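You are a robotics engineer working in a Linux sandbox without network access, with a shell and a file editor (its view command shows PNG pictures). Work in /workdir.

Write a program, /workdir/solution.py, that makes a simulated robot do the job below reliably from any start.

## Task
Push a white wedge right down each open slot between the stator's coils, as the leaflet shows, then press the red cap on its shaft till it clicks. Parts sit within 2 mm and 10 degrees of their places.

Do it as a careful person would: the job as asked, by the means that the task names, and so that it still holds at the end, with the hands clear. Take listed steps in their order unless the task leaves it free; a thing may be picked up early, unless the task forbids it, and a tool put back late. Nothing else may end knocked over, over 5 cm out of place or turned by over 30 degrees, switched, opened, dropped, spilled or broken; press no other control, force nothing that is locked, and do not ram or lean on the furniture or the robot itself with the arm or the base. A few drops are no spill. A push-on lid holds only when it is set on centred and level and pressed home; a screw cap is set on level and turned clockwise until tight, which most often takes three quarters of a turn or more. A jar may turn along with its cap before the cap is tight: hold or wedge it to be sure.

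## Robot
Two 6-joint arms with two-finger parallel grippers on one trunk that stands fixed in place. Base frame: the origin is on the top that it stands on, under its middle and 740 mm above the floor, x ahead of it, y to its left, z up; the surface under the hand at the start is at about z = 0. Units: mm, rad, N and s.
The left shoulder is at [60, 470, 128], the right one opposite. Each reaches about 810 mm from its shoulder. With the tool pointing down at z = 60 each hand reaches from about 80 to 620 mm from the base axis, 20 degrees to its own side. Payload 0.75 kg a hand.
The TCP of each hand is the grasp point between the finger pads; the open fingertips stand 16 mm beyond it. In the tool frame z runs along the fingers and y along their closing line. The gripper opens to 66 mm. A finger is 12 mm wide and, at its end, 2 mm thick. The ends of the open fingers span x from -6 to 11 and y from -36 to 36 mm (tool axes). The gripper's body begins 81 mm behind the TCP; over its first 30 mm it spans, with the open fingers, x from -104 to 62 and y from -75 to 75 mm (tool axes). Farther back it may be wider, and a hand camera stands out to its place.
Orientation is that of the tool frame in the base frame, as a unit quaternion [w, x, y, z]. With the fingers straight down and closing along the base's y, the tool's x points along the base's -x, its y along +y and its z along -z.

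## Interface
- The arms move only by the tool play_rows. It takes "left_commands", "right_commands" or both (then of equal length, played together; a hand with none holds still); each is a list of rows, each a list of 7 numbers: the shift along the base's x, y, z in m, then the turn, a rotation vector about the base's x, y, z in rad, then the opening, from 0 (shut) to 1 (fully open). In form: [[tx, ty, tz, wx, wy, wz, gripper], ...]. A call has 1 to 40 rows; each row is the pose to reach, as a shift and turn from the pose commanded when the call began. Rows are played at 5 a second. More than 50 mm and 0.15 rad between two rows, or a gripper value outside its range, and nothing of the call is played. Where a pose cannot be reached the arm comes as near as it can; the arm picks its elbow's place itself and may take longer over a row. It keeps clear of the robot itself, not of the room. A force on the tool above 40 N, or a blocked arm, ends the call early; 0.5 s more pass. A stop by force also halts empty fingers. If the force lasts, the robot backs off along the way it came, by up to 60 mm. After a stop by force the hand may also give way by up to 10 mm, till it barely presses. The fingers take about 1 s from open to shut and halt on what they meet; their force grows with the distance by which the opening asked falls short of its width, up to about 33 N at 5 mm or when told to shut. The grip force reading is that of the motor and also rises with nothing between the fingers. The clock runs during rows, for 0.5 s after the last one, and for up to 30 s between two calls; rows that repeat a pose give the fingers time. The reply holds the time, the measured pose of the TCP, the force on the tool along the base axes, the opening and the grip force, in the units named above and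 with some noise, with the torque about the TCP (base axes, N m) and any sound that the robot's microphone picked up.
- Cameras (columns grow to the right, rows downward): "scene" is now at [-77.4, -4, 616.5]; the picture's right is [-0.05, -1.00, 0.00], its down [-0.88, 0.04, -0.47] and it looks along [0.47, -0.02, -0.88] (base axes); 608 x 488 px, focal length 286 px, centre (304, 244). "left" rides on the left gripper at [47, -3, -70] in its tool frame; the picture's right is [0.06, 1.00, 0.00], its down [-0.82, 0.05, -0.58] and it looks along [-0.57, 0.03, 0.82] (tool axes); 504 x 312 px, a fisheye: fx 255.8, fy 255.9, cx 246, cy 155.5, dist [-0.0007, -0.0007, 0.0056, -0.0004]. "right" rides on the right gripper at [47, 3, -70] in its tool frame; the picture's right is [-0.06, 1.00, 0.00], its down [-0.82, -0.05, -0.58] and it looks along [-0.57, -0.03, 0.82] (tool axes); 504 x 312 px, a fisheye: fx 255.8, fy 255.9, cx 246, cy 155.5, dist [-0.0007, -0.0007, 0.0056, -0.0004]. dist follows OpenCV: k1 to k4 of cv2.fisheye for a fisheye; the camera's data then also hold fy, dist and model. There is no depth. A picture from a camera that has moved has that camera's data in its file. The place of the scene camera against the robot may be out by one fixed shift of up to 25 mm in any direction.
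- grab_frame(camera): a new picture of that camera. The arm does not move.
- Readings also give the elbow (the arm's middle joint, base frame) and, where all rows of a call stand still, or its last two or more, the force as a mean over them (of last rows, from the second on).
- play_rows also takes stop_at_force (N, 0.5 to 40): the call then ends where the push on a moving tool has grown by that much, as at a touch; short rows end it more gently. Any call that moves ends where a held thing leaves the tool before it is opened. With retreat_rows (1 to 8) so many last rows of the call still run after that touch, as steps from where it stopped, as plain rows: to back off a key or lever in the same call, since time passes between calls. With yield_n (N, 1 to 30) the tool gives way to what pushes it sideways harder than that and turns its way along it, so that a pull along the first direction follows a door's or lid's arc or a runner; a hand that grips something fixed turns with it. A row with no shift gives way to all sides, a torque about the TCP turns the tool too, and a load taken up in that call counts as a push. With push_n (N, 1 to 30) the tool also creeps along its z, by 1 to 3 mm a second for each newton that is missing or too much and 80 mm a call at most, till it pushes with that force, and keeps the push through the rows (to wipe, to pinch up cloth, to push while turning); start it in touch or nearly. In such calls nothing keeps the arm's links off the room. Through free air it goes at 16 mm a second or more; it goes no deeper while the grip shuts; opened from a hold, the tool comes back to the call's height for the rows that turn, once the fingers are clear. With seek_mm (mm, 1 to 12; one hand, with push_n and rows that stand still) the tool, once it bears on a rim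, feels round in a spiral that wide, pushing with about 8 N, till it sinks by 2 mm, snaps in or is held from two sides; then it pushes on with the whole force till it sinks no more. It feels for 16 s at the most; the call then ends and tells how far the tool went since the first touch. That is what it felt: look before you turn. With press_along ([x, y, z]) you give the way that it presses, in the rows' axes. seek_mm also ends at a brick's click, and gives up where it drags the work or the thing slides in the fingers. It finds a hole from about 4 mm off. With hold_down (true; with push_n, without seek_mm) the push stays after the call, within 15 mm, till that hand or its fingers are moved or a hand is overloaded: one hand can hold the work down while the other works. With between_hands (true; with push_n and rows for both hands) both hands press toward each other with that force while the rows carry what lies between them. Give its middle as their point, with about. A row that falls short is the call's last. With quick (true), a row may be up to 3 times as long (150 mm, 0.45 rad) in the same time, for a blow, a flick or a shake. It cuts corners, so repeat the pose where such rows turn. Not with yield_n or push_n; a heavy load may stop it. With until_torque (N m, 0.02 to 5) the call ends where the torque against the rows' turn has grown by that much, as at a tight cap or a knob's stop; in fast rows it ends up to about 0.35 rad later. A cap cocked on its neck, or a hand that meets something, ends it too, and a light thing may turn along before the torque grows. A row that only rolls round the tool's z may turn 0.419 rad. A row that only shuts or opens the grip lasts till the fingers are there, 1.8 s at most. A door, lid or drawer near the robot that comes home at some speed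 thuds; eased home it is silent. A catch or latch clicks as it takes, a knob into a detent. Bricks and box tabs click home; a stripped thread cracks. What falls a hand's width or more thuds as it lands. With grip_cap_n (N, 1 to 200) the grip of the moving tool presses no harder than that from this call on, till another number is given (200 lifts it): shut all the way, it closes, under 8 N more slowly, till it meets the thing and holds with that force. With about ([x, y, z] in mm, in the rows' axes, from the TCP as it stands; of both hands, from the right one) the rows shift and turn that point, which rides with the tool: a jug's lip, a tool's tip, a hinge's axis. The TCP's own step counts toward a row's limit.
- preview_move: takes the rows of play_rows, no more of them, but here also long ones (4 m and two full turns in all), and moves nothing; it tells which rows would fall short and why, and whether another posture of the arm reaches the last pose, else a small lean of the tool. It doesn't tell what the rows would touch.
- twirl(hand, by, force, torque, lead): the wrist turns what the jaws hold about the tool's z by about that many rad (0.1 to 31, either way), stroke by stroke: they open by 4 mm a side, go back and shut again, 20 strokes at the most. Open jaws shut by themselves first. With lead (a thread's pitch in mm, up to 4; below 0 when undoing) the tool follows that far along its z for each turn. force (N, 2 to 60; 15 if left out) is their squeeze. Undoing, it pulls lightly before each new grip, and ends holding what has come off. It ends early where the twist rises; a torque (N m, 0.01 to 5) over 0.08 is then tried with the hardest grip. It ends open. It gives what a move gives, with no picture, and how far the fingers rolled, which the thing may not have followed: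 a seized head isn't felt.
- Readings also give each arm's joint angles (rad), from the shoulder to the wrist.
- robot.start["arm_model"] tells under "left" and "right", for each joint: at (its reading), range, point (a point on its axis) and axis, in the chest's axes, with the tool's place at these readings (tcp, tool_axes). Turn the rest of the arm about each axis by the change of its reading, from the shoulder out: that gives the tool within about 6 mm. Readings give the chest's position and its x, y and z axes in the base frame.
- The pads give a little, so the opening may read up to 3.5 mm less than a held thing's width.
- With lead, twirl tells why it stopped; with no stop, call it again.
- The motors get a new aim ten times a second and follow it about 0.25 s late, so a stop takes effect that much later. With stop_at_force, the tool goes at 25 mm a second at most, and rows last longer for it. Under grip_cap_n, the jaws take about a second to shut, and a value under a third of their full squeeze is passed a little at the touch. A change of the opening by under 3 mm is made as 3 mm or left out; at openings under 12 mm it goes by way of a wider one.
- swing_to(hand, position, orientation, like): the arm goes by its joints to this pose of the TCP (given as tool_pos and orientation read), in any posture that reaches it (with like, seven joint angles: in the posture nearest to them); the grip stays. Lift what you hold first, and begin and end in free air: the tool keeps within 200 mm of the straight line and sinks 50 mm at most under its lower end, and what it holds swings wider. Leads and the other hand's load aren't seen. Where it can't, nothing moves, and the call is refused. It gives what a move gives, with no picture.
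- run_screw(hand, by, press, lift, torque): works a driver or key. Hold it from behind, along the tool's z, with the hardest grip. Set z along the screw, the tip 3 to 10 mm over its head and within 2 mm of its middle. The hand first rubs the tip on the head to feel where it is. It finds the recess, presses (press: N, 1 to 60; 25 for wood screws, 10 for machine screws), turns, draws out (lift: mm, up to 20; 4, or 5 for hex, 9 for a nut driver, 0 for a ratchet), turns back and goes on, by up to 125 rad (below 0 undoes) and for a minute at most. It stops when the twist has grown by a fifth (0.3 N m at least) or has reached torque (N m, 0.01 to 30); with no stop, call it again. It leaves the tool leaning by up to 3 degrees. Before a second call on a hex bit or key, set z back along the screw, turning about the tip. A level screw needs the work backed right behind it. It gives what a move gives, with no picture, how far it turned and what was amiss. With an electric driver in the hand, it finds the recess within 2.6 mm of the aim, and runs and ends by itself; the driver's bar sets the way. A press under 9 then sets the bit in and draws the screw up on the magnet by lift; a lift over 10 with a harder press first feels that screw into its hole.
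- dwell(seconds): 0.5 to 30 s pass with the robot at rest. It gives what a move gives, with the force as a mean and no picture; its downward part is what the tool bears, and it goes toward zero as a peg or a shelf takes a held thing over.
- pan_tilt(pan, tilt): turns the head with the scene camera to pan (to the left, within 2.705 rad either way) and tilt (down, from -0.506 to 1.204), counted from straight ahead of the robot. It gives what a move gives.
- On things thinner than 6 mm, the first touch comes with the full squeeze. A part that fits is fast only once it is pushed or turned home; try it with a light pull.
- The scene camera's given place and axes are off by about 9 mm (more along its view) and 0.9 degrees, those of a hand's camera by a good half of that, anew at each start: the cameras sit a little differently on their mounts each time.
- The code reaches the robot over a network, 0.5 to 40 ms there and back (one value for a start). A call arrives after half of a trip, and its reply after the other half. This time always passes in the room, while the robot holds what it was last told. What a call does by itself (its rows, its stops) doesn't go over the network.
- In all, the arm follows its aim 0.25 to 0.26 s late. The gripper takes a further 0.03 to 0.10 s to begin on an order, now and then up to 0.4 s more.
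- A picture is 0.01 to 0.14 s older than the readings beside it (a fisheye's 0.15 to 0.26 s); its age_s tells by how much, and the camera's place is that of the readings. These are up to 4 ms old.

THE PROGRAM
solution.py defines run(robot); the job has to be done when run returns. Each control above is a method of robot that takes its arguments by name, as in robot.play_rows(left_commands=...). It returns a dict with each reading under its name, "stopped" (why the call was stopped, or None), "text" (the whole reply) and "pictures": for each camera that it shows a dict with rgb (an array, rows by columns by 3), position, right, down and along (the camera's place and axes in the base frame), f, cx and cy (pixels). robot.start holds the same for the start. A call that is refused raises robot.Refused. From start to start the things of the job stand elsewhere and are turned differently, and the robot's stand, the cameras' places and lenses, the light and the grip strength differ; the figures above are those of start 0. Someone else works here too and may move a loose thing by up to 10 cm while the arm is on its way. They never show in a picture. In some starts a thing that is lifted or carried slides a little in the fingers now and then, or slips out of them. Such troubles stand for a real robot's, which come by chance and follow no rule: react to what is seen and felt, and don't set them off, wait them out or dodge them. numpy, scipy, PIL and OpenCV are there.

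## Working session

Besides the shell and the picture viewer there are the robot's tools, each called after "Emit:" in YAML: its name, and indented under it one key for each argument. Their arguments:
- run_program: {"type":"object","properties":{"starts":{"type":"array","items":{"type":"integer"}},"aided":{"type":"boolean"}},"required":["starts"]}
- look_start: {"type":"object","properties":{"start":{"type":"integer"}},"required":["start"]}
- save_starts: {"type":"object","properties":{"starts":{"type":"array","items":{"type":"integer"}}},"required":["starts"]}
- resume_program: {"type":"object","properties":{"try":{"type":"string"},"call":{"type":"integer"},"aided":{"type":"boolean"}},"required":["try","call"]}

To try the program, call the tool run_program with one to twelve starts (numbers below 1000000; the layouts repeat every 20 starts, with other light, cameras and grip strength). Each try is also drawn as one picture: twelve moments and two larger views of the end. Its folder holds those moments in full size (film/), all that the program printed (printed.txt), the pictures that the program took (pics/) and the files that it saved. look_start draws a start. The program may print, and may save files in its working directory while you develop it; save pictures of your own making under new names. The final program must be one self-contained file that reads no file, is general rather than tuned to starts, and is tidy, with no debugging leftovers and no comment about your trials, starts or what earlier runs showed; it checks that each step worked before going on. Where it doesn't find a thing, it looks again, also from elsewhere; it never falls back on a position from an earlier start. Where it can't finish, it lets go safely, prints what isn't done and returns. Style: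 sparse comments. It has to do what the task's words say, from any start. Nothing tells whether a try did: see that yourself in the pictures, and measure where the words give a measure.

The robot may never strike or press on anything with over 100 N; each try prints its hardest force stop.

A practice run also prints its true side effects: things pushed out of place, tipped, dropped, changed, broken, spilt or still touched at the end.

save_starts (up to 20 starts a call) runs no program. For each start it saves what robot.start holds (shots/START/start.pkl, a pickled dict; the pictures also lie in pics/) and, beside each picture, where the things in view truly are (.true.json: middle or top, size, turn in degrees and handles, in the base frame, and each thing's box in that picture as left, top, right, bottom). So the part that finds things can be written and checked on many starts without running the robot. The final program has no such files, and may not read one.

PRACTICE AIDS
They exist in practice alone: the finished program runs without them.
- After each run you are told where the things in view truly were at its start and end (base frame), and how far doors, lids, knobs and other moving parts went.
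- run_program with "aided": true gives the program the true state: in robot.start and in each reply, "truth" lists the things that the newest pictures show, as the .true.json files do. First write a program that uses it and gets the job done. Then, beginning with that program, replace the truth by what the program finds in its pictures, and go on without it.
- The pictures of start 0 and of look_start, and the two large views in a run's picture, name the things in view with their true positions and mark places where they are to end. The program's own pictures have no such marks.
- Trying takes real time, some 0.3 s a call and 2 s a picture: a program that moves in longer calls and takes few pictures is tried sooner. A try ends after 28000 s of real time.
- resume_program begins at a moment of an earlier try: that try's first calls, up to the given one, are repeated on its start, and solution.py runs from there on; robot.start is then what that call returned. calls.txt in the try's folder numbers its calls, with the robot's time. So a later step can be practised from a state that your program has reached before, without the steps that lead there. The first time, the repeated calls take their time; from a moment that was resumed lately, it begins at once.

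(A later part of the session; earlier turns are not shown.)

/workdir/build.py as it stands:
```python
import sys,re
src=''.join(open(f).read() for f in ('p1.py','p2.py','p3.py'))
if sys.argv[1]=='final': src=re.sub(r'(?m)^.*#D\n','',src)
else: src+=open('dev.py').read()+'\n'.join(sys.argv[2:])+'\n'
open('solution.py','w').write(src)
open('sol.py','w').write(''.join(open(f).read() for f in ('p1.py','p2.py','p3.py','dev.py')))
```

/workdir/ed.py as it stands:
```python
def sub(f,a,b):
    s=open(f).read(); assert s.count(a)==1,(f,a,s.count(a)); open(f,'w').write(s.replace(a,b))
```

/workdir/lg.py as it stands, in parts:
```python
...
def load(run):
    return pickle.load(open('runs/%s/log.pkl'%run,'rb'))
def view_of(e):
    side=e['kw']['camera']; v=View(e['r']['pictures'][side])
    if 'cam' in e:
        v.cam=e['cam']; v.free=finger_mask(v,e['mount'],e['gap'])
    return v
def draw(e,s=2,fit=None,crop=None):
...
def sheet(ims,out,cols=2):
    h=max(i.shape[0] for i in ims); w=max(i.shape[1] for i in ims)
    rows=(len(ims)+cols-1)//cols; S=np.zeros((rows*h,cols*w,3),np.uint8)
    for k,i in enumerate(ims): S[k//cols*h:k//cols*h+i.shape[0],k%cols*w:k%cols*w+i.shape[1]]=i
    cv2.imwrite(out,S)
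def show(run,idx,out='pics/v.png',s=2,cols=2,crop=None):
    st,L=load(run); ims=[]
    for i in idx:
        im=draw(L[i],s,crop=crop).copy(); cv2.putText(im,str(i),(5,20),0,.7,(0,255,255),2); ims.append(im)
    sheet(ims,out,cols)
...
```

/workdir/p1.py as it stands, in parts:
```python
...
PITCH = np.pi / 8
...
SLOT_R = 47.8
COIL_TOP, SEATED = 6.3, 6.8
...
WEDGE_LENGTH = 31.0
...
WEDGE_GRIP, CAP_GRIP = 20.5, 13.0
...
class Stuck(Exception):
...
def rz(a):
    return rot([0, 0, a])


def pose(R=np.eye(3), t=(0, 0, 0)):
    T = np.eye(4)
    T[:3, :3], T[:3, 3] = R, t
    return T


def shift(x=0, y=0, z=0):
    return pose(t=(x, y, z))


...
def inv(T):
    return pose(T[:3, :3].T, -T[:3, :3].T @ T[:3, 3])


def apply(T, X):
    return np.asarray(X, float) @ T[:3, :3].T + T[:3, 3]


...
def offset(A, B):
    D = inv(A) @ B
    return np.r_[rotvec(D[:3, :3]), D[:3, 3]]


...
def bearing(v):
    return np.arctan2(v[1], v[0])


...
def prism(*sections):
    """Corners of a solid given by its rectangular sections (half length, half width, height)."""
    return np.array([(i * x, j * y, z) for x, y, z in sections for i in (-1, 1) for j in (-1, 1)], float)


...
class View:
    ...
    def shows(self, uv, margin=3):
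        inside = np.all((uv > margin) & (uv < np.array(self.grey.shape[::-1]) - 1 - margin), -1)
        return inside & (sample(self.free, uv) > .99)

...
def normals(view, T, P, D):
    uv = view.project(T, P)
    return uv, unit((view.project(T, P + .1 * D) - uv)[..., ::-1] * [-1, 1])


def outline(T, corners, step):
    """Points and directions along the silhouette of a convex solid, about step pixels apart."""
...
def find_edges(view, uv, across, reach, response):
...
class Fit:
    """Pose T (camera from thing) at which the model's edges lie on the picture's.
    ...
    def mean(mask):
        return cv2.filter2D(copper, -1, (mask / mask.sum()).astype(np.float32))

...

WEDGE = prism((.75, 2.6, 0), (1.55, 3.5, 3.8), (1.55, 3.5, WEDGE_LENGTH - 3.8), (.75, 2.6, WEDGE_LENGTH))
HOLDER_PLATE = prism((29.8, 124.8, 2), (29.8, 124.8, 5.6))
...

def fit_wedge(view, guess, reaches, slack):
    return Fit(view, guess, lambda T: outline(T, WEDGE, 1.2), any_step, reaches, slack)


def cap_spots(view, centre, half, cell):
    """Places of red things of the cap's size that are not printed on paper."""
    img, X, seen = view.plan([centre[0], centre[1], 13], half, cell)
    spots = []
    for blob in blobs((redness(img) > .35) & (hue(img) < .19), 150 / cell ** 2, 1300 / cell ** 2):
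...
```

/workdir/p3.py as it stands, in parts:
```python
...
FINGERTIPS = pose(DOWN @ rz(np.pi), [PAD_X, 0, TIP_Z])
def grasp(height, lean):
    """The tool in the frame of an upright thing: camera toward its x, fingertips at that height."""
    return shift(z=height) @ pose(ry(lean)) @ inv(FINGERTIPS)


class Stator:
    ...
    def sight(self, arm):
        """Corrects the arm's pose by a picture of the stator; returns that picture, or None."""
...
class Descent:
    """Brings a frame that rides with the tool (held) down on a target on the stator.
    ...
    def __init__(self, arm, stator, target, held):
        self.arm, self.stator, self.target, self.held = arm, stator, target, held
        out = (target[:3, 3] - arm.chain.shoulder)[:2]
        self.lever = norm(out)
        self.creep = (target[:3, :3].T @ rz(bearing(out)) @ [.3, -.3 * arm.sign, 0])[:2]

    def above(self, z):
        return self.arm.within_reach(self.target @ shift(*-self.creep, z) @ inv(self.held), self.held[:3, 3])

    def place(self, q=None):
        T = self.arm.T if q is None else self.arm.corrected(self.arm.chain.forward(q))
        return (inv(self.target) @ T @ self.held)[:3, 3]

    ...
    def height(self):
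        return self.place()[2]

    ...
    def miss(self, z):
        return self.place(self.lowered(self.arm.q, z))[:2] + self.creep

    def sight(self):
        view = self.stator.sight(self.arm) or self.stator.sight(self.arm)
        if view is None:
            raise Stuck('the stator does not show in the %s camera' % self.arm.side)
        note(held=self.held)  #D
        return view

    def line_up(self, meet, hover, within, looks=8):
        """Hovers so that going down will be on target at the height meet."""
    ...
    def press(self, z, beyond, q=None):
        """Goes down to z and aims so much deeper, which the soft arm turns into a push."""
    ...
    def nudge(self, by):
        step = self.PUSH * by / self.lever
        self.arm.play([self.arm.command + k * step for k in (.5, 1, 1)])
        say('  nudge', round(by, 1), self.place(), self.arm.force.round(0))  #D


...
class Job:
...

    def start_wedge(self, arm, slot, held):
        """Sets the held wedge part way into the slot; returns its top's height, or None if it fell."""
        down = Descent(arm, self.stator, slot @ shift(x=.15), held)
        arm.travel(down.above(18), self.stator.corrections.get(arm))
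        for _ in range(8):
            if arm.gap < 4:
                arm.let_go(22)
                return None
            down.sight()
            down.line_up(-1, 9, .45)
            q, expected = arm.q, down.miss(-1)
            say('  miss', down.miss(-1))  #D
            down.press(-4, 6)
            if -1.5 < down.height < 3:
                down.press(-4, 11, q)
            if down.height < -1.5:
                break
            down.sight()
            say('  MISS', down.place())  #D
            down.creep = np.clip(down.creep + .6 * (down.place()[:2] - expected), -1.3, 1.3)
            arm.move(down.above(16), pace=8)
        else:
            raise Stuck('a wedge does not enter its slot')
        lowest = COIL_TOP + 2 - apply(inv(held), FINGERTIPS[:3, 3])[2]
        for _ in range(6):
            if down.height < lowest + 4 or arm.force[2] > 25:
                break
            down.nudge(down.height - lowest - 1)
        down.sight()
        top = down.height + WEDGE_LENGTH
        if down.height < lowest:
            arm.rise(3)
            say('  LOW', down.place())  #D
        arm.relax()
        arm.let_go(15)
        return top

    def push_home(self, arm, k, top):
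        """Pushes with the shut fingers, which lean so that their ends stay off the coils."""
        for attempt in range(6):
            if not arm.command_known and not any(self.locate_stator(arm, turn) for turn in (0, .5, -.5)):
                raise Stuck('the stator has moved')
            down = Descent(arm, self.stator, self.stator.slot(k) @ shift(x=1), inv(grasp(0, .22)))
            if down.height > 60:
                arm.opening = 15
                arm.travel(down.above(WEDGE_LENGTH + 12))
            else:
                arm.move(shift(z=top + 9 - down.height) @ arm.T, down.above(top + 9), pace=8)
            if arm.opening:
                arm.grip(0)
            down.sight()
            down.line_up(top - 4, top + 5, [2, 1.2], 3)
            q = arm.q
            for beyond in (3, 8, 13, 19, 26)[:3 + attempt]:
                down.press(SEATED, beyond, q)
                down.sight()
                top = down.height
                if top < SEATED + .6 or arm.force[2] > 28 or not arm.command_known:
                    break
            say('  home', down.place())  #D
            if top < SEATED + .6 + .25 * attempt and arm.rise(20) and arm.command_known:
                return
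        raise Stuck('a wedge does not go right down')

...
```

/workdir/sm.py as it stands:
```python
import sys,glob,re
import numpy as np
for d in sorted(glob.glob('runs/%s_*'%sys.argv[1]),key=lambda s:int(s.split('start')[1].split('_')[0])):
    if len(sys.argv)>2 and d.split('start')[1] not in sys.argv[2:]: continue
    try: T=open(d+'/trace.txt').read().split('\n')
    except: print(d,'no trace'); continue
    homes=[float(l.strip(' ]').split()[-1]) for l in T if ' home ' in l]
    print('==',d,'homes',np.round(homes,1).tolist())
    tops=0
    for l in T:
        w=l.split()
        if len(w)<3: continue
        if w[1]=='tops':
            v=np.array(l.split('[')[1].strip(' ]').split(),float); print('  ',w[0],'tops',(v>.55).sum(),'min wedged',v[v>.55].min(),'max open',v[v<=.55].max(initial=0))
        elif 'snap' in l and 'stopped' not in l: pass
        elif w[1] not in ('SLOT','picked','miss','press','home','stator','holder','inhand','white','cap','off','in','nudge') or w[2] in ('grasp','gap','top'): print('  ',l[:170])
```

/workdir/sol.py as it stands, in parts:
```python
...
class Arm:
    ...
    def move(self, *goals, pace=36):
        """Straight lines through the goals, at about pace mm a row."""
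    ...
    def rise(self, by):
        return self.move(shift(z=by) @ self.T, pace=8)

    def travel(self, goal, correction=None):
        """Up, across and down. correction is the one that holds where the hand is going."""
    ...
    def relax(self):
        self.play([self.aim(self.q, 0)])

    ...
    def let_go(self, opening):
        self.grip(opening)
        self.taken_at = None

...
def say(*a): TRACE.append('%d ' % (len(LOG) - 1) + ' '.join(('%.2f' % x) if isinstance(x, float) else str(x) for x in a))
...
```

```bash
cd /workdir && python3 sm.py 023 | cut -c1-250; sed -n 5,50p runs/023_start23/trace.txt | cut -c1-140; sed -n 5,60p runs/023_start35/trace.txt | cut -c1-140
```

```text
== runs/023_start22 homes [18.8, 18.5, 6.0, 6.5, 6.4, 6.7]
   10 tops 5 min wedged 1.3 max open 0.2
   159   LOW [ 0.28 -0.21 -9.42]
   178 cap grasp right [-114.76   20.  ] 20 0 21.29
   220   MISS [-0.03  1.26 -1.15]
   226   MISS [-0.83  1.33 -1.18]
   239   MISS [-0.7   0.54 -2.12]
   260 cap top [0.36 0.83 4.74] True
== runs/023_start23 homes [21.5, 20.9, 20.0, 19.8, 19.0, 18.5]
   10 tops 5 min wedged 1.3 max open 0.1
   35   MISS [ 1.37 -1.24 -0.13]
== runs/023_start29 homes [7.0, 7.0, 7.1, 7.3]
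   10 tops 5 min wedged 1.5 max open 0.1
   124 cap grasp left [74.09 30.  ] 20 0 11.53
   150 cap top [-0.57 -0.24  4.07] True
== runs/023_start31 homes [6.5, 6.6, 6.7, 7.4]
   10 tops 5 min wedged 1.4 max open 0.2
   36   LOW [  0.4    0.55 -10.9 ]
   137 cap grasp left [113.96   0.  ] 20 0 21.76
   159   MISS [ 0.57 -1.44 -2.33]
   167   MISS [-0.   -0.69 -2.43]
   185 cap top [-1.51 -2.64  3.89] True
== runs/023_start35 homes [6.6, 8.2, 8.5, 7.8, 8.1, 8.6, 8.0, 8.1, 8.1, 7.7, 8.0, 7.7, 7.0, 6.4, 6.8]
   10 tops 5 min wedged 1.4 max open 0.1
   30   MISS [-0.32  0.68 -0.12]
   88   MISS [-0.36  1.1  -0.14]
   106   MISS [ 0.37  0.37 -0.5 ]
   122   MISS [-0.62  0.21 -1.03]
   133   MISS [ 1.02  0.   -1.05]
   143   MISS [-1.08  0.04 -1.69]
   157   MISS [ 0.76 -0.1  -1.74]
   212 tops 6 min wedged 1.3 max open 0.1
   229   MISS [-0.44  0.43  7.67]
   299 tops 6 min wedged 1.3 max open 0.2
   318   MISS [-1.68  0.5   8.4 ]
   381 tops 6 min wedged 1.3 max open 0.2
   463   LOW [ -0.58   0.29 -13.26]
   480 cap grasp left [75.51 30.  ] 20 0 12.59
   502   MISS [ 0.49 -1.29 -1.07]
   519   MISS [ 0.45 -1.42 -1.32]
   539 cap top [-0.64 -1.61  4.03] True
== runs/023_start36 homes [6.6, 19.2, 18.6, 18.2, 8.8, 6.5, 21.2, 20.2, 19.4, 18.4, 6.4, 6.8]
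   10 tops 5 min wedged 1.6 max open 0.2
   41   MISS [ 0.55 -1.1  -0.8 ]
   74   MISS [ 0.61 -1.19  0.3 ]
   247 cap grasp right [-152.8   30. ] 20 0 20.31
   262   MISS [ 0.04  0.95 -1.3 ]
   286 cap top [-0.26 -0.3   3.87] True
13 holder 248.39 127 0.88 {-100: True, -60: True, -20: True, 20: True, 60: True, 100: True}
13 SLOT 3 left
20 picked -100 lean 4 [ 6.33 -0.   36.35] [ 0.21  0.76  0.06 -0.34  0.2   0.1 ] 0.64 6.30
32   miss [-0.09  0.08]
33   press -4 6 [0.86 0.18 1.06] [-15.  18.   6.]
34   press -4 11 [ 0.16 -0.51  1.16] [-12.  16.  10.]
35   MISS [ 1.37 -1.24 -0.13]
37   miss [0.29 0.44]
38   press -4 6 [-0.25  0.56 -5.16] [-8. 10.  3.]
39   nudge 5.90 [-0.21  0.62 -6.96] [-2.  2. 10.]
40   nudge 4.10 [-0.51  0.78 -9.15] [ 2. -1. 14.]
47   press 6.80 3 [ 0.38 -1.27 21.86] [-16.  19.   9.]
49   press 6.80 8 [ 0.41 -1.33 21.66] [ 1.  0. 24.]
51   press 6.80 13 [ 0.11 -1.28 21.57] [ 3.  0. 29.]
52   home [ 0.09 -1.35 21.51]
57   press 6.80 3 [-0.3   0.39 22.91] [-15.  19.  12.]
59   press 6.80 8 [ 0.87 -0.67 21.15] [-10.  11.  15.]
61   press 6.80 13 [ 0.91 -0.56 21.11] [-3.  6. 23.]
63   press 6.80 19 [ 0.86 -0.59 20.93] [-8. 12. 25.]
64   home [ 0.91 -0.59 20.91]
67   press 6.80 3 [ 1.83 -1.03 21.02] [-16.  19.   9.]
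69   press 6.80 8 [ 1.93 -0.9  20.47] [-8. 11. 18.]
71   press 6.80 13 [ 1.9  -0.92 20.42] [-3.  6. 23.]
73   press 6.80 19 [ 1.92 -0.87 20.34] [-12.  14.  23.]
75   press 6.80 26 [ 2.05 -0.92 20.06] [-18.  23.  23.]
76   home [ 1.96 -0.91 20.05]
81   press 6.80 3 [-0.42 -0.55 21.2 ] [-14.  19.   9.]
83   press 6.80 8 [ 0.46 -1.43 20.2 ] [-0.  4. 22.]
85   press 6.80 13 [ 0.45 -1.32 19.94] [-12.  15.  18.]
87   press 6.80 19 [ 0.54 -1.29 19.73] [-7. 11. 25.]
89   press 6.80 26 [ 0.44 -1.3  19.74] [-17.  22.  22.]
90   home [ 0.5  -1.34 19.77]
93   press 6.80 3 [ 0.94 -0.58 20.04] [-1.  4. 18.]
95   press 6.80 8 [ 0.9  -0.57 19.54] [-12.  16.  14.]
97   press 6.80 13 [ 1.05 -0.52 19.24] [-9. 12. 19.]
99   press 6.80 19 [ 0.97 -0.61 19.25] [-16.  20.  18.]
101   press 6.80 26 [ 1.03 -0.62 18.98] [-3.  9. 31.]
102   home [ 0.98 -0.6  18.98]
107   press 6.80 3 [-0.24 -0.08 19.93] [-7. 10. 14.]
109   press 6.80 8 [ 0.03 -0.64 18.89] [-11.  16.  15.]
111   press 6.80 13 [ 0.08 -0.49 18.84] [-18.  22.  14.]
113   press 6.80 19 [ 0.08 -0.57 18.72] [-16.  21.  20.]
115   press 6.80 26 [ 0.07 -0.56 18.47] [-16.  20.  24.]
116   home [ 0.06 -0.52 18.46]
13 holder 248.80 78 0.53 {-100: True, -60: True, -20: True, 20: True, 60: True, 100: True}
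13 SLOT 11 right
20 picked -100 lean 0 [ 4.3   0.   36.85] [-0.38  0.81 -0.08 -0.13 -0.15  0.06] 0.58 6.10
27   miss [-0.23  0.15]
28   press -4 6 [-0.41  0.67  0.67] [-2. -4. 15.]
29   press -4 11 [-0.57  0.43  0.67] [ -2. -16.  14.]
30   MISS [-0.32  0.68 -0.12]
42   miss [-0.22  0.44]
43   press -4 6 [-0.28 -0.55 -5.19] [-2. -5.  8.]
44   nudge 6.30 [ -0.18  -0.64 -10.63] [-2. -6.  9.]
53   press 6.80 3 [ 0.29 -1.16 11.62] [ -2. -10.  10.]
55   press 6.80 8 [ 0.34 -0.71  6.64] [-2. -9. 11.]
56   home [ 0.43 -0.61  6.59]
58   white [nan nan nan nan nan nan nan nan nan 1.6 1.7 1.4 0.  0.1 nan nan]
58 SLOT 12 right
65 picked 100 lean 0 [ 3.4  -0.   36.07] [ 0.09  0.1   0.12  0.   -0.16 -0.  ] 0.68 6.10
85   miss [0.34 0.08]
86   press -4 6 [0.74 0.53 1.13] [ -2. -10.  12.]
87   press -4 11 [-1.11  0.42  0.64] [ -3. -15.  15.]
88   MISS [-0.36  1.1  -0.14]
103   miss [0.27 0.17]
104   press -4 6 [ 0.82  0.15 -0.03] [ -3. -13.  10.]
105   press -4 11 [ 0.31  0.24 -0.14] [-1.  0. 20.]
106   MISS [ 0.37  0.37 -0.5 ]
119   miss [-0.45  0.  ]
120   press -4 6 [-0.06 -0.23  0.22] [-2. -8. 11.]
121   press -4 11 [-1.16 -0.35 -0.38] [ -3. -13.  13.]
122   MISS [-0.62  0.21 -1.03]
130   miss [ 0.21 -0.14]
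131   press -4 6 [ 0.93 -0.14 -0.07] [-2. -8. 11.]
132   press -4 11 [ 0.83 -0.25 -0.06] [-1. -3. 19.]
133   MISS [ 1.02  0.   -1.05]
140   miss [ 0.08 -0.36]
141   press -4 6 [-0.08 -0.95 -0.21] [-2. -8. 11.]
142   press -4 11 [-1.28 -0.98 -0.82] [-2. -5. 18.]
143   MISS [-1.08  0.04 -1.69]
154   miss [0.21 0.29]
155   press -4 6 [ 1.2  -0.65 -1.16] [ -3. -12.   8.]
156   press -4 11 [ 0.7  -0.57 -1.36] [-2. -8. 16.]
157   MISS [ 0.76 -0.1  -1.74]
161   miss [-0.11 -0.19]
162   press -4 6 [ 0.56 -0.63 -1.14] [ -4. -13.   9.]
163   press -4 11 [-0.44 -0.66 -1.55] [-2. -4. 18.]
164   nudge 9.20 [-1.28 -0.94 -6.31] [-2. -6. 20.]
165   nudge 4.50 [-1.83 -0.7  -8.71] [-0.  4. 25.]
174   press 6.80 3 [1.73 1.13 9.05] [-1. -6.  7.]
176   press 6.80 8 [2.04 1.49 8.25] [ -4. -16.  10.]
178   press 6.80 13 [1.99 1.63 8.21] [-1. -6. 20.]
179   home [2.03 1.57 8.24]
182   press 6.80 3 [-1.2   1.47  8.76] [ -4. -14.   6.]
184   press 6.80 8 [-1.2   1.72  8.5 ] [-0. -2. 16.]
186   press 6.80 13 [-1.05  1.81  8.65] [-0. -5. 22.]
188   press 6.80 19 [-1.18  2.08  8.55] [-2. -8. 25.]
189   home [-1.22  2.01  8.49]
196   press 6.80 3 [0.7  0.67 9.06] [-1. -4. 11.]
198   press 6.80 8 [0.68 1.27 8.1 ] [ -3. -13.  11.]
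```

```bash
cd /workdir && python3 -c "
from lg import *
st,L=load('023_start35')
g=[i for i,e in enumerate(L) if i and e['call']=='grab_frame']
print([i for i in g if 160<i<215])
show('023_start35',[30,85,88,106,122,133,143,157,166,171,175,177],s=4,cols=4,crop=(190,70,310,190))
"
```

```text
[161, 166, 171, 173, 175, 177, 179, 181, 183, 185, 187, 189, 191, 193, 195, 197, 199, 201, 203, 205, 207, 209, 212]
```

View /workdir/pics/v.png

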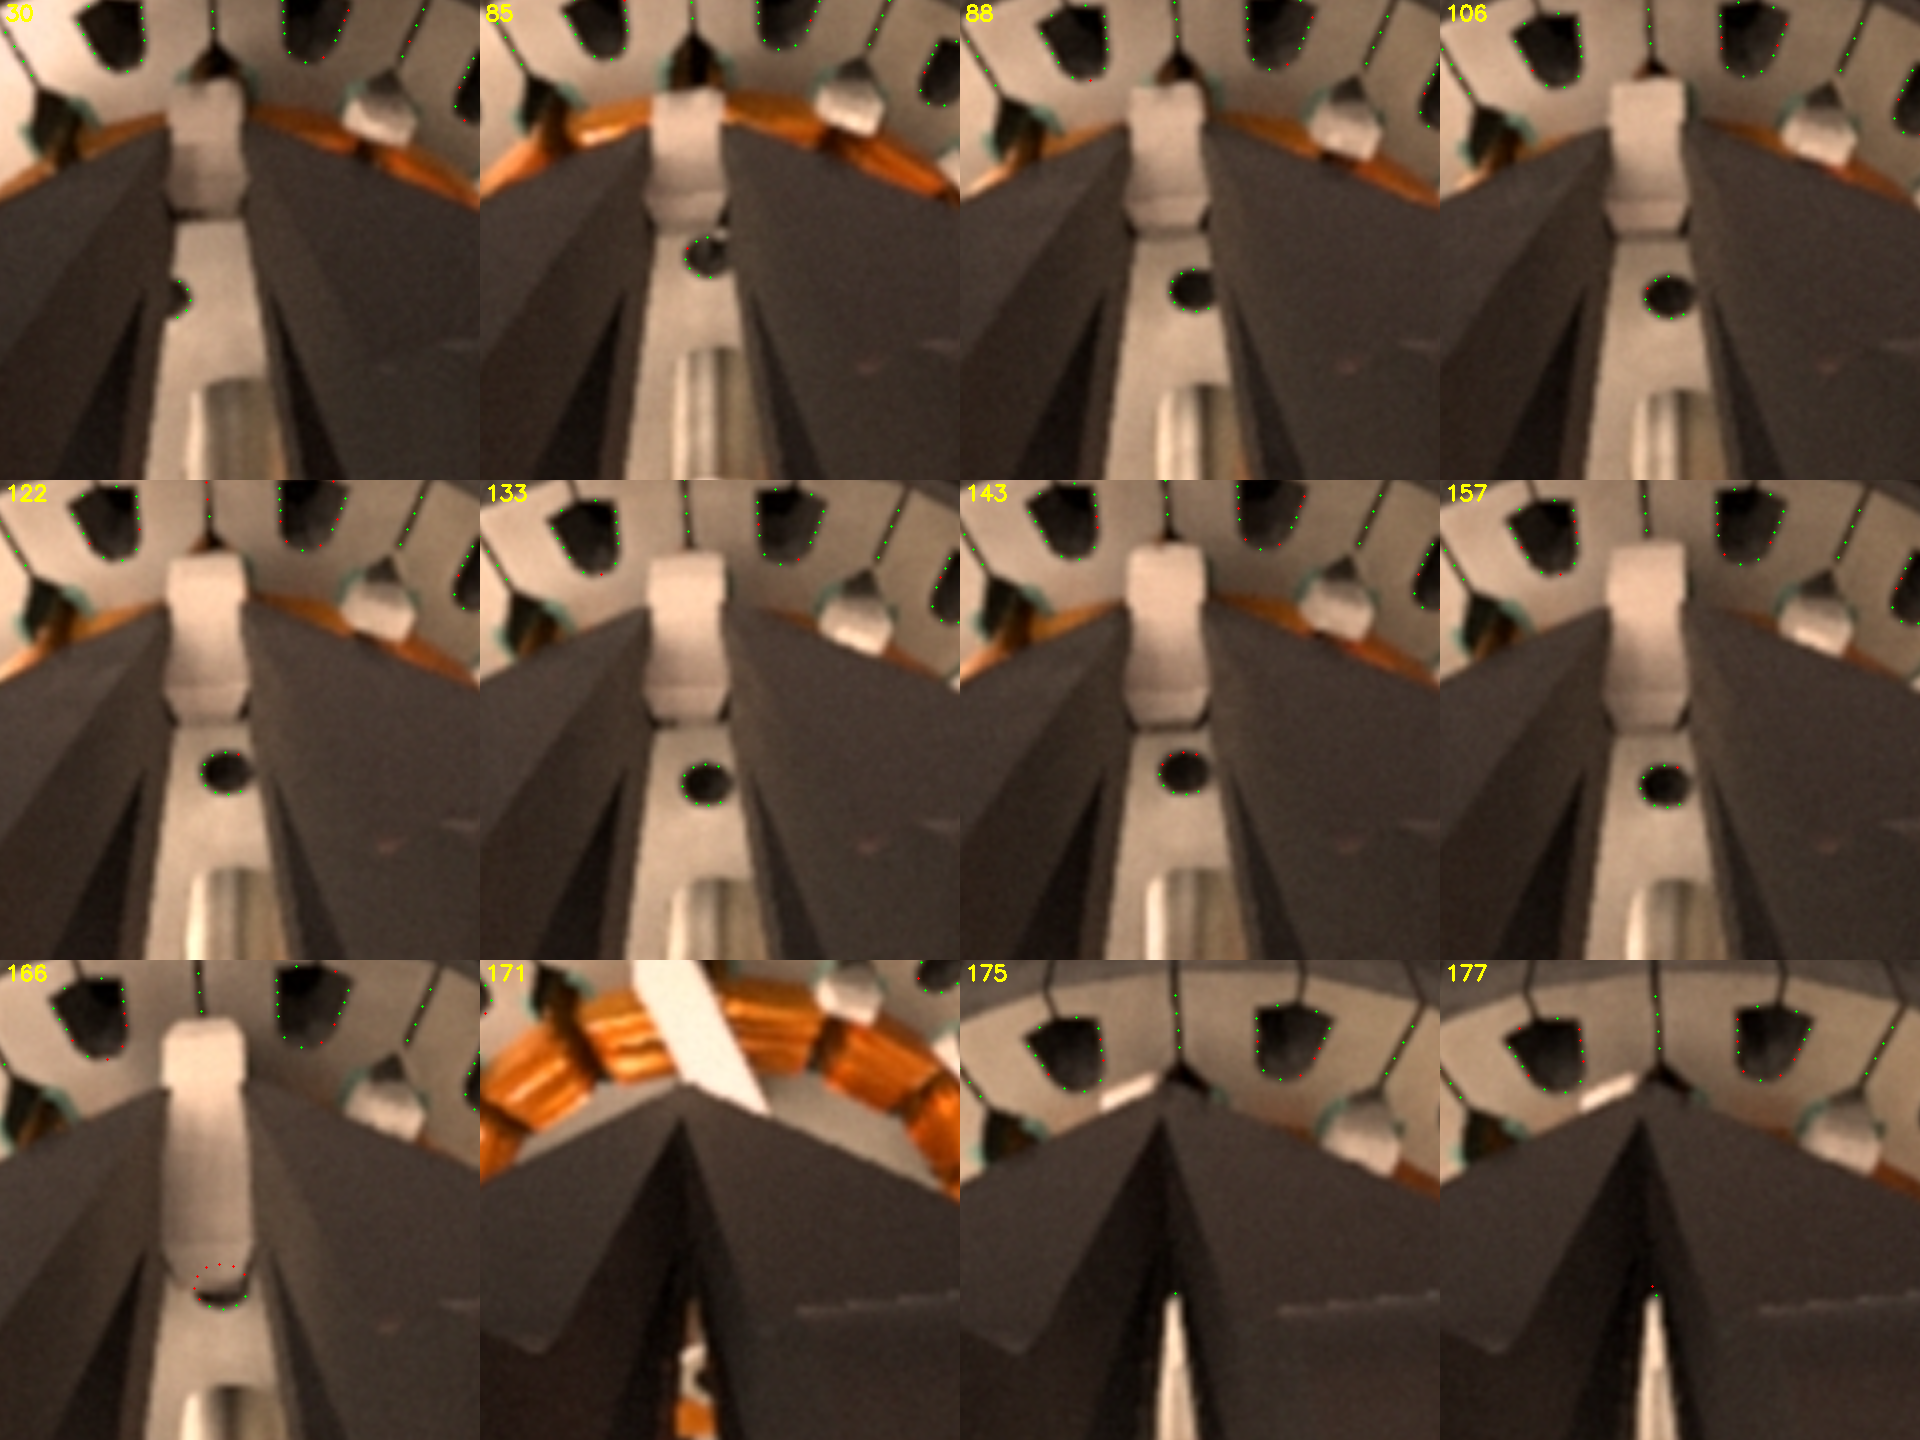

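```bash
cd /workdir && cat > t16.py <<'E'
from lg import *
import glob,sys
H=[];M=[]
for d in sorted(sum((glob.glob('runs/%s_*'%a) for a in sys.argv[1:]),[])):
    st,L=load(d[5:]); R={'left':[],'right':[]}; first=True
    for i,e in enumerate(L):
        if e.get('tag')=='lifted': first=True
        if i and e['call']=='grab_frame' and e['who'][1:4]==['sight','sight','start_wedge'] and 'held' in e and L[i-1]['who'][1] in('press','nudge'):
            W=inv(e['fit']['T'])@inv(e['mount'])@e['held']
            k=round(bearing(W[:3,3])/PITCH); W=shift(x=-SLOT_R)@pose(rz(-k*PITCH))@W
            if first:
                row=[*W[:3,3],*np.degrees(W[:2,2]),np.degrees(bearing(W[:,0]))]
                if W[2,3]<-5: R[e['side']].append(row)
                else: M.append((d[5:],i,e['side'],np.round(row,2),L[i-1]['r'][e['side']+'_finger_force']))
            first=False
            ff=L[i-1]['r'][e['side']+'_finger_force']
    for s,a in R.items():
        if a: print(d[5:],s,len(a),np.mean(a,0).round(2),np.std(a,0).round(2),ff); H+=a
print(np.mean(H,0),np.std(H,0))
for m in M: print(*m)
E
python3 t16.py 013 022 023
```

```text
013_start15 left 3 [  0.15  -0.02 -12.61  -0.85  -0.25   0.03] [0.16 0.09 0.76 0.21 0.58 0.1 ] 33.0
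013_start15 right 6 [  0.11  -0.01 -12.94  -0.57   0.47   0.03] [0.21 0.19 0.96 0.39 0.44 0.11] 33.0
013_start16 left 5 [ -0.29  -0.12 -12.92  -0.68   0.05   0.08] [0.19 0.21 0.99 0.23 0.52 0.2 ] 33.7
013_start16 right 4 [  0.24   0.05 -13.33  -1.09   0.09   0.13] [0.16 0.21 0.46 0.27 0.62 0.07] 33.7
013_start5 left 5 [ -0.05  -0.19 -12.34  -0.73   0.33  -0.11] [0.1  0.25 0.52 0.3  0.58 0.24] 32.5
013_start5 right 5 [  0.14   0.1  -12.95  -0.76  -0.22   0.16] [0.22 0.18 0.81 0.21 0.32 0.08] 32.5
013_start6 left 6 [ -0.14   0.17 -12.19  -0.44   0.03   0.03] [0.21 0.07 0.75 0.24 0.45 0.07] 27.9
013_start6 right 4 [  0.26  -0.16 -13.87  -1.02   0.04   0.07] [0.19 0.3  0.13 0.25 0.49 0.16] 27.9
013_start7 left 5 [ -0.04   0.18 -11.91  -0.62   0.08  -0.11] [0.34 0.31 0.78 0.17 0.54 0.07] 26.5
013_start7 right 4 [ -0.12   0.17 -11.76  -0.75  -0.14   0.15] [0.36 0.06 1.11 0.21 0.22 0.06] 26.5
013_start8 left 5 [ -0.04  -0.12 -12.3   -0.65   0.32   0.03] [0.07 0.22 0.44 0.39 0.55 0.19] 27.4
013_start8 right 5 [  0.03   0.   -11.37  -0.54  -0.01   0.03] [0.36 0.08 0.52 0.11 0.35 0.14] 27.4
022_start22 left 6 [  0.08   0.14 -13.52  -0.94  -0.13   0.29] [0.25 0.23 0.3  0.21 0.67 0.25] 32.9
022_start22 right 5 [ -0.32  -0.06 -13.74  -0.69   0.14  -0.19] [0.06 0.18 0.71 0.28 0.47 0.3 ] 32.9
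022_start23 left 6 [ -0.08   0.09 -13.7   -0.65  -0.06  -0.02] [0.13 0.18 0.57 0.34 0.59 0.11] 32.8
022_start23 right 5 [ -0.24   0.09 -13.06  -0.74   0.16   0.18] [0.13 0.08 0.73 0.4  0.57 0.17] 32.8
022_start29 left 4 [ -0.19  -0.07 -12.71  -0.67  -0.32   0.05] [0.09 0.09 0.51 0.19 0.41 0.16] 33.5
022_start29 right 6 [  0.32  -0.34 -13.72  -0.74   0.62  -0.14] [0.17 0.23 0.19 0.56 0.58 0.13] 33.5
022_start31 left 5 [  0.13  -0.02 -14.16  -0.96  -0.08  -0.06] [0.21 0.11 0.36 0.31 0.62 0.07] 26.2
022_start31 right 4 [ -0.16   0.02 -12.17  -0.51   0.24   0.17] [0.2  0.18 1.23 0.12 0.37 0.25] 26.2
022_start35 left 2 [  0.03   0.21 -13.21  -0.58  -0.46   0.02] [0.05 0.09 0.08 0.54 0.58 0.03] 32.8
022_start35 right 6 [  0.25  -0.23 -14.03  -0.65   0.6    0.04] [0.19 0.12 0.35 0.5  0.69 0.26] 32.8
022_start36 left 6 [ -0.06  -0.04 -13.47  -0.56   0.04   0.13] [0.27 0.19 0.9  0.31 0.46 0.18] 24.4
022_start36 right 4 [  0.06   0.16 -13.74  -1.04  -0.09   0.14] [0.18 0.16 0.34 0.07 0.62 0.12] 24.4
023_start22 left 4 [ 0.27 -0.05 -9.93 -0.43 -0.26  0.  ] [0.28 0.26 1.19 0.21 0.25 0.13] 33.0
023_start29 right 4 [ 0.72  0.01 -8.79 -0.58  0.19 -0.12] [0.13 0.19 1.45 0.19 0.24 0.2 ] 33.5
023_start31 left 4 [ 0.27  0.08 -9.96 -0.39 -0.11 -0.1 ] [0.09 0.21 1.69 0.2  0.19 0.21] 25.7
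023_start35 left 1 [  0.2    0.34 -13.75   0.57  -0.44   0.  ] [0. 0. 0. 0. 0. 0.] 32.9
023_start35 right 2 [ 0.39 -0.05 -8.94 -0.32  0.26  0.12] [0.27 0.12 0.75 0.18 0.12 0.06] 32.9
023_start36 left 2 [ 0.26 -0.08 -8.68 -0.08 -0.02  0.27] [0.17 0.03 0.09 0.17 0.08 0.01] 23.5
[  0.05  -0.01 -12.58  -0.67   0.08   0.04] [0.3  0.23 1.6  0.37 0.56 0.2 ]
013_start15 230 left [-0.24 -0.97  0.01 -0.11  0.51 -0.01] 32.7
013_start15 307 left [ 0.45 -1.84 -0.04  0.23  0.36 -0.1 ] 33.2
013_start5 29 left [ 0.15 -1.41 -0.13  0.4   0.77  0.04] 33.3
013_start6 289 right [-0.55  0.99 -0.25  0.22  0.02  0.02] 28.6
013_start7 113 left [-1.49 -0.68  5.97  1.11 -0.2  -0.14] 25.4
013_start7 323 right [-0.5   1.43  0.06  0.65 -0.63 -0.22] 26.0
013_start8 57 left [-0.64 -1.17 -0.32  0.18  0.16 -0.31] 27.1
022_start31 192 left [-1.1   0.23  7.26  0.71 -1.36  0.15] 26.3
022_start31 353 right [-0.34  1.37 -0.18  0.26 -0.09  0.08] 25.7
022_start35 322 left [ 0.23 -1.5   0.1   0.13  0.75 -0.21] 33.0
022_start35 391 left [-0.26 -1.58  1.13  0.46  0.56 -0.4 ] 33.3
022_start35 431 left [-0.43 -1.22  2.11  0.84  0.16 -0.08] 32.9
022_start36 391 right [-0.56  0.63  6.06  0.54 -0.74  0.27] 24.3
023_start23 35 left [ 1.52 -1.24 -0.13  0.3   0.3   0.03] 32.9
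023_start35 30 right [-0.17  0.68 -0.12  0.4   0.2   0.19] 33.4
023_start35 88 right [-0.21  1.1  -0.14  0.63 -0.18 -0.05] 32.8
023_start35 229 right [-0.29  0.43  7.67  1.67 -0.28  0.21] 33.1
023_start35 318 right [-1.53  0.5   8.4   1.8  -0.3   0.06] 32.9
023_start36 41 left [ 0.7  -1.1  -0.8   0.3   0.46  0.1 ] 23.6
023_start36 74 left [ 0.76 -1.19  0.3   0.32  0.48 -0.07] 24.4
```

```bash
cd /workdir && cat > t17.py <<'E'
from lg import *
import glob,sys
A=[]
for d in sorted(sum((glob.glob('runs/%s_*'%a) for a in sys.argv[1:]),[])):
    st,L=load(d[5:]); R=[]
    for i,e in enumerate(L):
        if e.get('tag')=='lifted':
            v=view_of(e); T=inv(e['mount'])@e['held']
            P,D=outline(T,WEDGE,1.0); uv,ac=normals(v,T,P,D); sh=v.shows(uv+1.5*ac,4)
            err,w=find_edges(v,uv,ac,3,any_step); ok=sh&(w>.3)
            g=lambda m: np.median(err[ok&m]) if (ok&m).any() else np.nan
            R.append([g(ac[:,1]<-.95),g(ac[:,1]>.95),(g(ac[:,0]>.95)+g(ac[:,0]<-.95))/2])
    print(d[5:],'foot, top, sides',np.nanmean(R,0).round(2),np.nanstd(R,0).round(2)); A+=R
print(np.nanmean(A,0))
E
python3 t17.py 013 022
```

```text
013_start15 foot, top, sides [ 0.32 -0.19  0.64] [0.31 0.43 0.06]
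013_start16 foot, top, sides [ 0.23 -0.18  0.54] [0.14 0.79 0.15]
013_start5 foot, top, sides [ 0.17 -0.29  0.64] [0.24 0.22 0.2 ]
013_start6 foot, top, sides [ 0.18 -0.26  0.85] [0.21 0.24 0.06]
013_start7 foot, top, sides [ 0.12 -0.08  0.52] [0.19 0.34 0.41]
013_start8 foot, top, sides [ 0.38 -0.47  0.61] [0.58 0.95 0.23]
022_start22 foot, top, sides [ 0.11 -0.24  0.56] [0.35 0.36 0.24]
022_start23 foot, top, sides [ 0.2  -0.35  0.55] [0.18 0.33 0.18]
022_start29 foot, top, sides [ 0.06 -0.41  0.68] [0.28 0.45 0.31]
022_start31 foot, top, sides [ 0.37 -0.38  0.66] [0.25 0.45 0.21]
022_start35 foot, top, sides [ 0.2  -0.18  0.68] [0.14 0.34 0.09]
022_start36 foot, top, sides [ 0.26 -0.36  0.79] [0.22 0.51 0.21]
[ 0.22 -0.28  0.64]
```

```bash
cd /workdir && python3 - <<'E'
from ed import sub
sub('p1.py','WEDGE = prism((.75, 2.6, 0), (1.55, 3.5, 3.8), (1.55, 3.5, WEDGE_LENGTH - 3.8), (.75, 2.6, WEDGE_LENGTH))','WEDGE = prism((.75, 2.8, 0), (1.55, 3.72, 3.8), (1.55, 3.72, WEDGE_LENGTH - 3.8), (.75, 2.8, WEDGE_LENGTH))')
sub('p1.py','''def fit_wedge(view, guess, reaches, slack):
    return Fit(view, guess, lambda T: outline(T, WEDGE, 1.2), any_step, reaches, slack)
''','''def fit_wedge(view, guess, reaches, slack):
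    """The slack's turns are about the place where the wedge is gripped."""
    grip = shift(z=WEDGE_GRIP + 3)
    fit = Fit(view, guess @ grip, lambda T: outline(T, apply(inv(grip), WEDGE), 1.2), any_step, reaches, slack)
    fit.T = fit.T @ inv(grip)
    fit.points = apply(grip, fit.points)  #D
    return fit
''')
E
python3 build.py dev LIMIT=4; cat > t18.py <<'E'
from lg import *
import glob,sys
RE,SL=(7,4,2.5,1.5),(.004,.06,.004,.3,.15,.6)
for d in sorted(glob.glob('runs/022_*')):
    st,L=load(d[5:]); R=[]
    for i,e in enumerate(L):
        if i and e['call']=='grab_frame' and 'start_wedge' in e['who'] and 'held' in e and L[i-1]['who'][1] in('move','land'):
            v=view_of(e); g=inv(e['mount'])@e['held']
            f=fit_wedge(v,g,RE,SL)
            R.append([*offset(g,f.T)[[1,3,4,5]]*[57,1,1,1],f.share])
    R=np.array(R); print(d[5:],len(R),'mean',R.mean(0).round(2),'sd',R.std(0).round(2),'max',abs(R).max(0).round(2),R[:,4].min().round(2))
st,L=load('023_start35'); ims=[]
g=None
for i in range(85,167):
    e=L[i]
    if e['call']=='grab_frame' and L[i-1]['who'][1] in ('move','press','nudge') or i==85:
        g0=inv(e['mount'])@e['held']; g=g0 if g is None else g
        f=fit_wedge(view_of(e),g,RE,SL); g=f.T
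        print(i,L[i-1]['who'][1],offset(g0,f.T)[[1,3,4,5]]*[57,1,1,1],round(f.share,2))
        ims.append(draw(e,4,f,(200,70,280,170)))
sheet(ims,'pics/v.png',6)
E
python3 t18.py
```

```text
022_start22 41 mean [ 0.17  0.05 -0.06 -0.09  0.67] sd [1.14 0.3  0.22 0.41 0.09] max [3.08 0.67 0.47 1.23 0.88] 0.49
022_start23 37 mean [-0.4   0.19 -0.06  0.07  0.72] sd [0.89 0.26 0.12 0.32 0.1 ] max [3.69 1.13 0.3  1.24 0.86] 0.5
022_start29 33 mean [ 0.29  0.03  0.18 -0.3   0.64] sd [1.16 0.32 0.17 0.37 0.08] max [3.35 0.73 0.52 1.04 0.78] 0.47
022_start31 56 mean [-0.22  0.16 -0.06 -0.01  0.77] sd [0.44 0.15 0.16 0.25 0.07] max [2.28 0.63 0.48 0.94 0.94] 0.53
022_start35 64 mean [-0.22  0.31 -0.08 -0.21  0.67] sd [1.91 0.54 0.19 0.58 0.1 ] max [6.18 2.31 0.34 1.36 0.89] 0.35
022_start36 53 mean [ 0.53 -0.12 -0.08 -0.1   0.73] sd [2.04 0.75 0.18 0.84 0.12] max [7.46 2.79 0.48 2.13 0.97] 0.34
85 land [-0.39  0.1   0.23  0.39] 0.56
88 press [ 0.05  0.55  0.39 -0.7 ] 0.71
90 move [-3.08  1.41  0.36  0.62] 0.51
106 press [-1.01  1.06  0.25 -0.26] 0.61
108 move [-1.47  1.34  0.25 -0.2 ] 0.64
122 press [-2.34  1.67  0.35  0.18] 0.62
124 move [-5.67  2.63  0.35  1.6 ] 0.68
133 press [-5.95  2.72  0.24  1.86] 0.7
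135 move [-7.76  3.18  0.25  2.89] 0.51
143 press [-11.9    4.57   0.18   3.95] 0.58
145 move [-10.73   4.52   0.22   3.27] 0.42
157 press [-8.72  3.93  0.15  2.86] 0.55
159 move [-8.78  4.07  0.16  2.9 ] 0.55
166 nudge [-10.61   4.85   0.49   3.34] 0.39
```

View /workdir/pics/v.png

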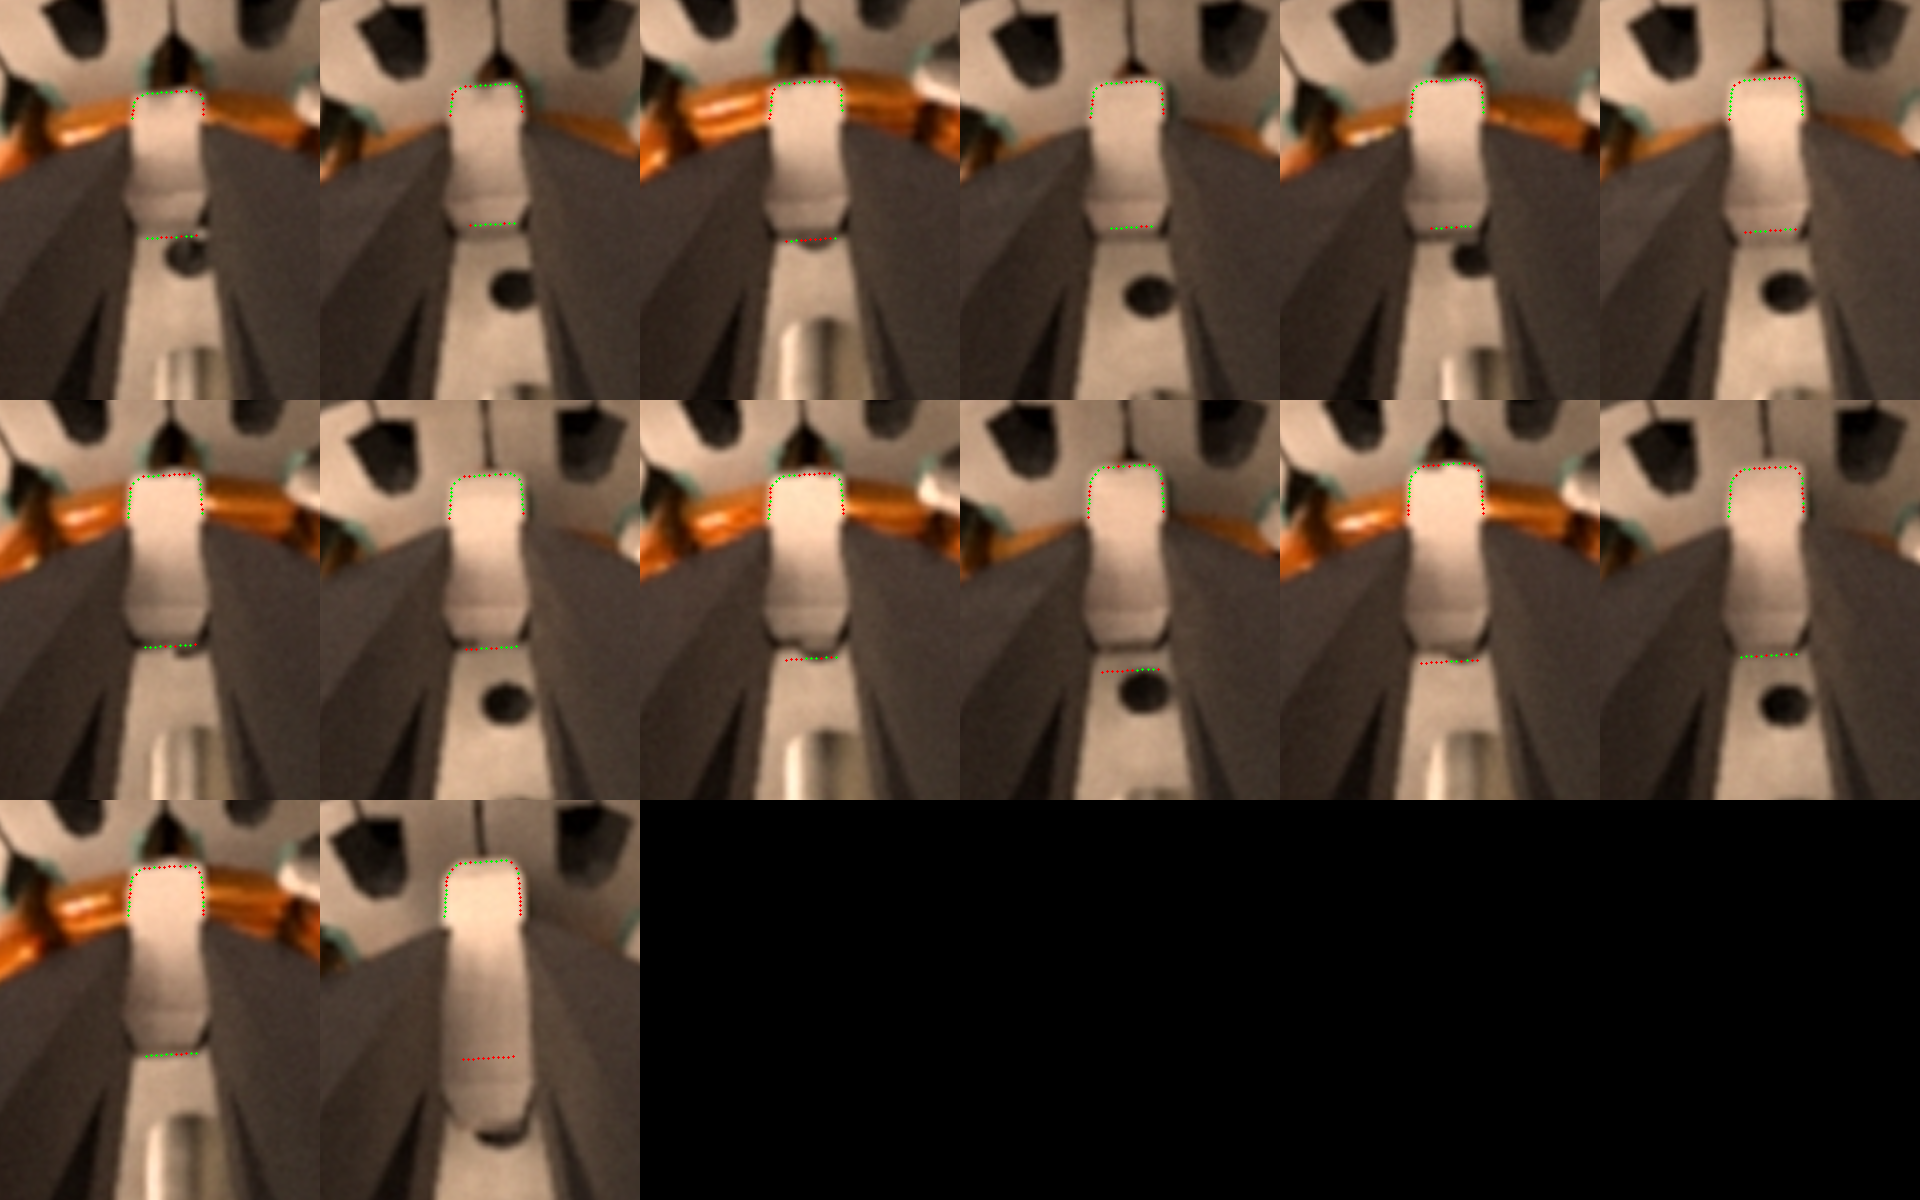

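```bash
cd /workdir && cat > e2.py <<'E'
from ed import sub
f='p3.py'
sub('p1.py','''def fit_wedge(view, guess, reaches, slack):
    """The slack's turns are about the place where the wedge is gripped."""
    grip = shift(z=WEDGE_GRIP + 3)
    fit = Fit(view, guess @ grip, lambda T: outline(T, apply(inv(grip), WEDGE), 1.2), any_step, reaches, slack)
''','''def fit_wedge(view, guess, reaches, slack, up_to=WEDGE_LENGTH + 1):
    """Goes by the outline up to that height. The slack's turns are about the place where the wedge is gripped."""
    grip = shift(z=WEDGE_GRIP + 3)

    def model(T):
        P, D = outline(T @ inv(grip), WEDGE, 1.2)
        return apply(inv(grip), P[P[:, 2] < up_to]), D[P[:, 2] < up_to]

    fit = Fit(view, guess @ grip, model, any_step, reaches, slack)
''')
sub(f,"self.creep = (target[:3, :3].T @ rz(bearing(out)) @ [.3, -.3 * arm.sign, 0])[:2]","self.creep = np.zeros(2)\n        self.uv = rz(-bearing(out))[:2, :2] @ target[:2, :2]  #D")
s=open(f).read()
a=s.index("    def start_wedge("); b=s.index("    def push_home(")
s=s[:a]+'''    def start_wedge(self, arm, slot, held):
        """Sets the held wedge part way into the slot; returns its top's height, or None if it fell."""
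        down = Descent(arm, self.stator, slot, held)
        arm.travel(down.above(18), self.stator.corrections.get(arm))
        for attempt in range(12):
            if arm.gap < 4:
                arm.let_go(22)
                return None
            view = down.sight()
            fit = fit_wedge(view, inv(arm.mount) @ down.held, (7, 4, 2.5, 1.5), (.004, .08, .004, .3, .1, .1), WEDGE_GRIP)
            say('  inhand', offset(down.held, arm.mount @ fit.T)[3:], fit.share)  #D
            if fit.share > .5 and abs(offset(down.held, arm.mount @ fit.T)[3]) > .6:
                down.held = arm.mount @ fit.T
                say('  SWUNG')  #D
            down.line_up(-1, 9, .5)
            expected = down.miss(-1)
            say('  miss', down.miss(-1), down.height)  #D
            down.press(2, 0)
            down.sight()
            error = down.miss(-1) - down.creep
            say('  stage', arm.side, error, down.height, down.uv @ (error - expected + down.creep))  #D
            if abs(error).max() < .75:
                for more in (7, 4):
                    if -2.5 < down.height < 3 or more == 7:
                        down.nudge(down.height + more)
                if down.height < -2.5:
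                    break
                down.sight()
                say('  MISS', down.place())  #D
                error = down.place()[:2]
            down.creep = np.clip(down.creep + .6 * (error - expected), -1, 1)
            arm.move(down.above(16), pace=8)
        else:
            raise Stuck('a wedge does not enter its slot')
        lowest = COIL_TOP + 1 - apply(inv(held), FINGERTIPS[:3, 3])[2]
        for _ in range(6):
            if down.height < lowest + 2.5 or arm.force[2] > 25:
                break
            down.nudge(down.height - lowest - .5)
        down.sight()
        top = down.height + WEDGE_LENGTH
        if down.height < lowest - .5:
            say('  LOW', down.place(), lowest)  #D
            arm.rise(2)
            say('  LOW', down.place())  #D
        arm.relax()
        arm.let_go(15)
        return top

'''+s[b:]
open(f,'w').write(s)
sub(f,"inv(grasp(0, .22)))","FINGERTIPS)")
sub(f,'''        """Pushes with the shut fingers, which lean so that their ends stay off the coils."""\n''','')
sub(f,"(3, 8, 13, 19, 26)[:3 + attempt]","(6, 12, 19, 26)[:2 + attempt]")
E
python3 e2.py && sed -i "s/'in','nudge')/'in','nudge','stage')/" sm.py && python3 build.py dev LIMIT=8 "Job.put_cap_on=lambda s:0" && python3 -c "import sol"
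```

```text
(no output)
```

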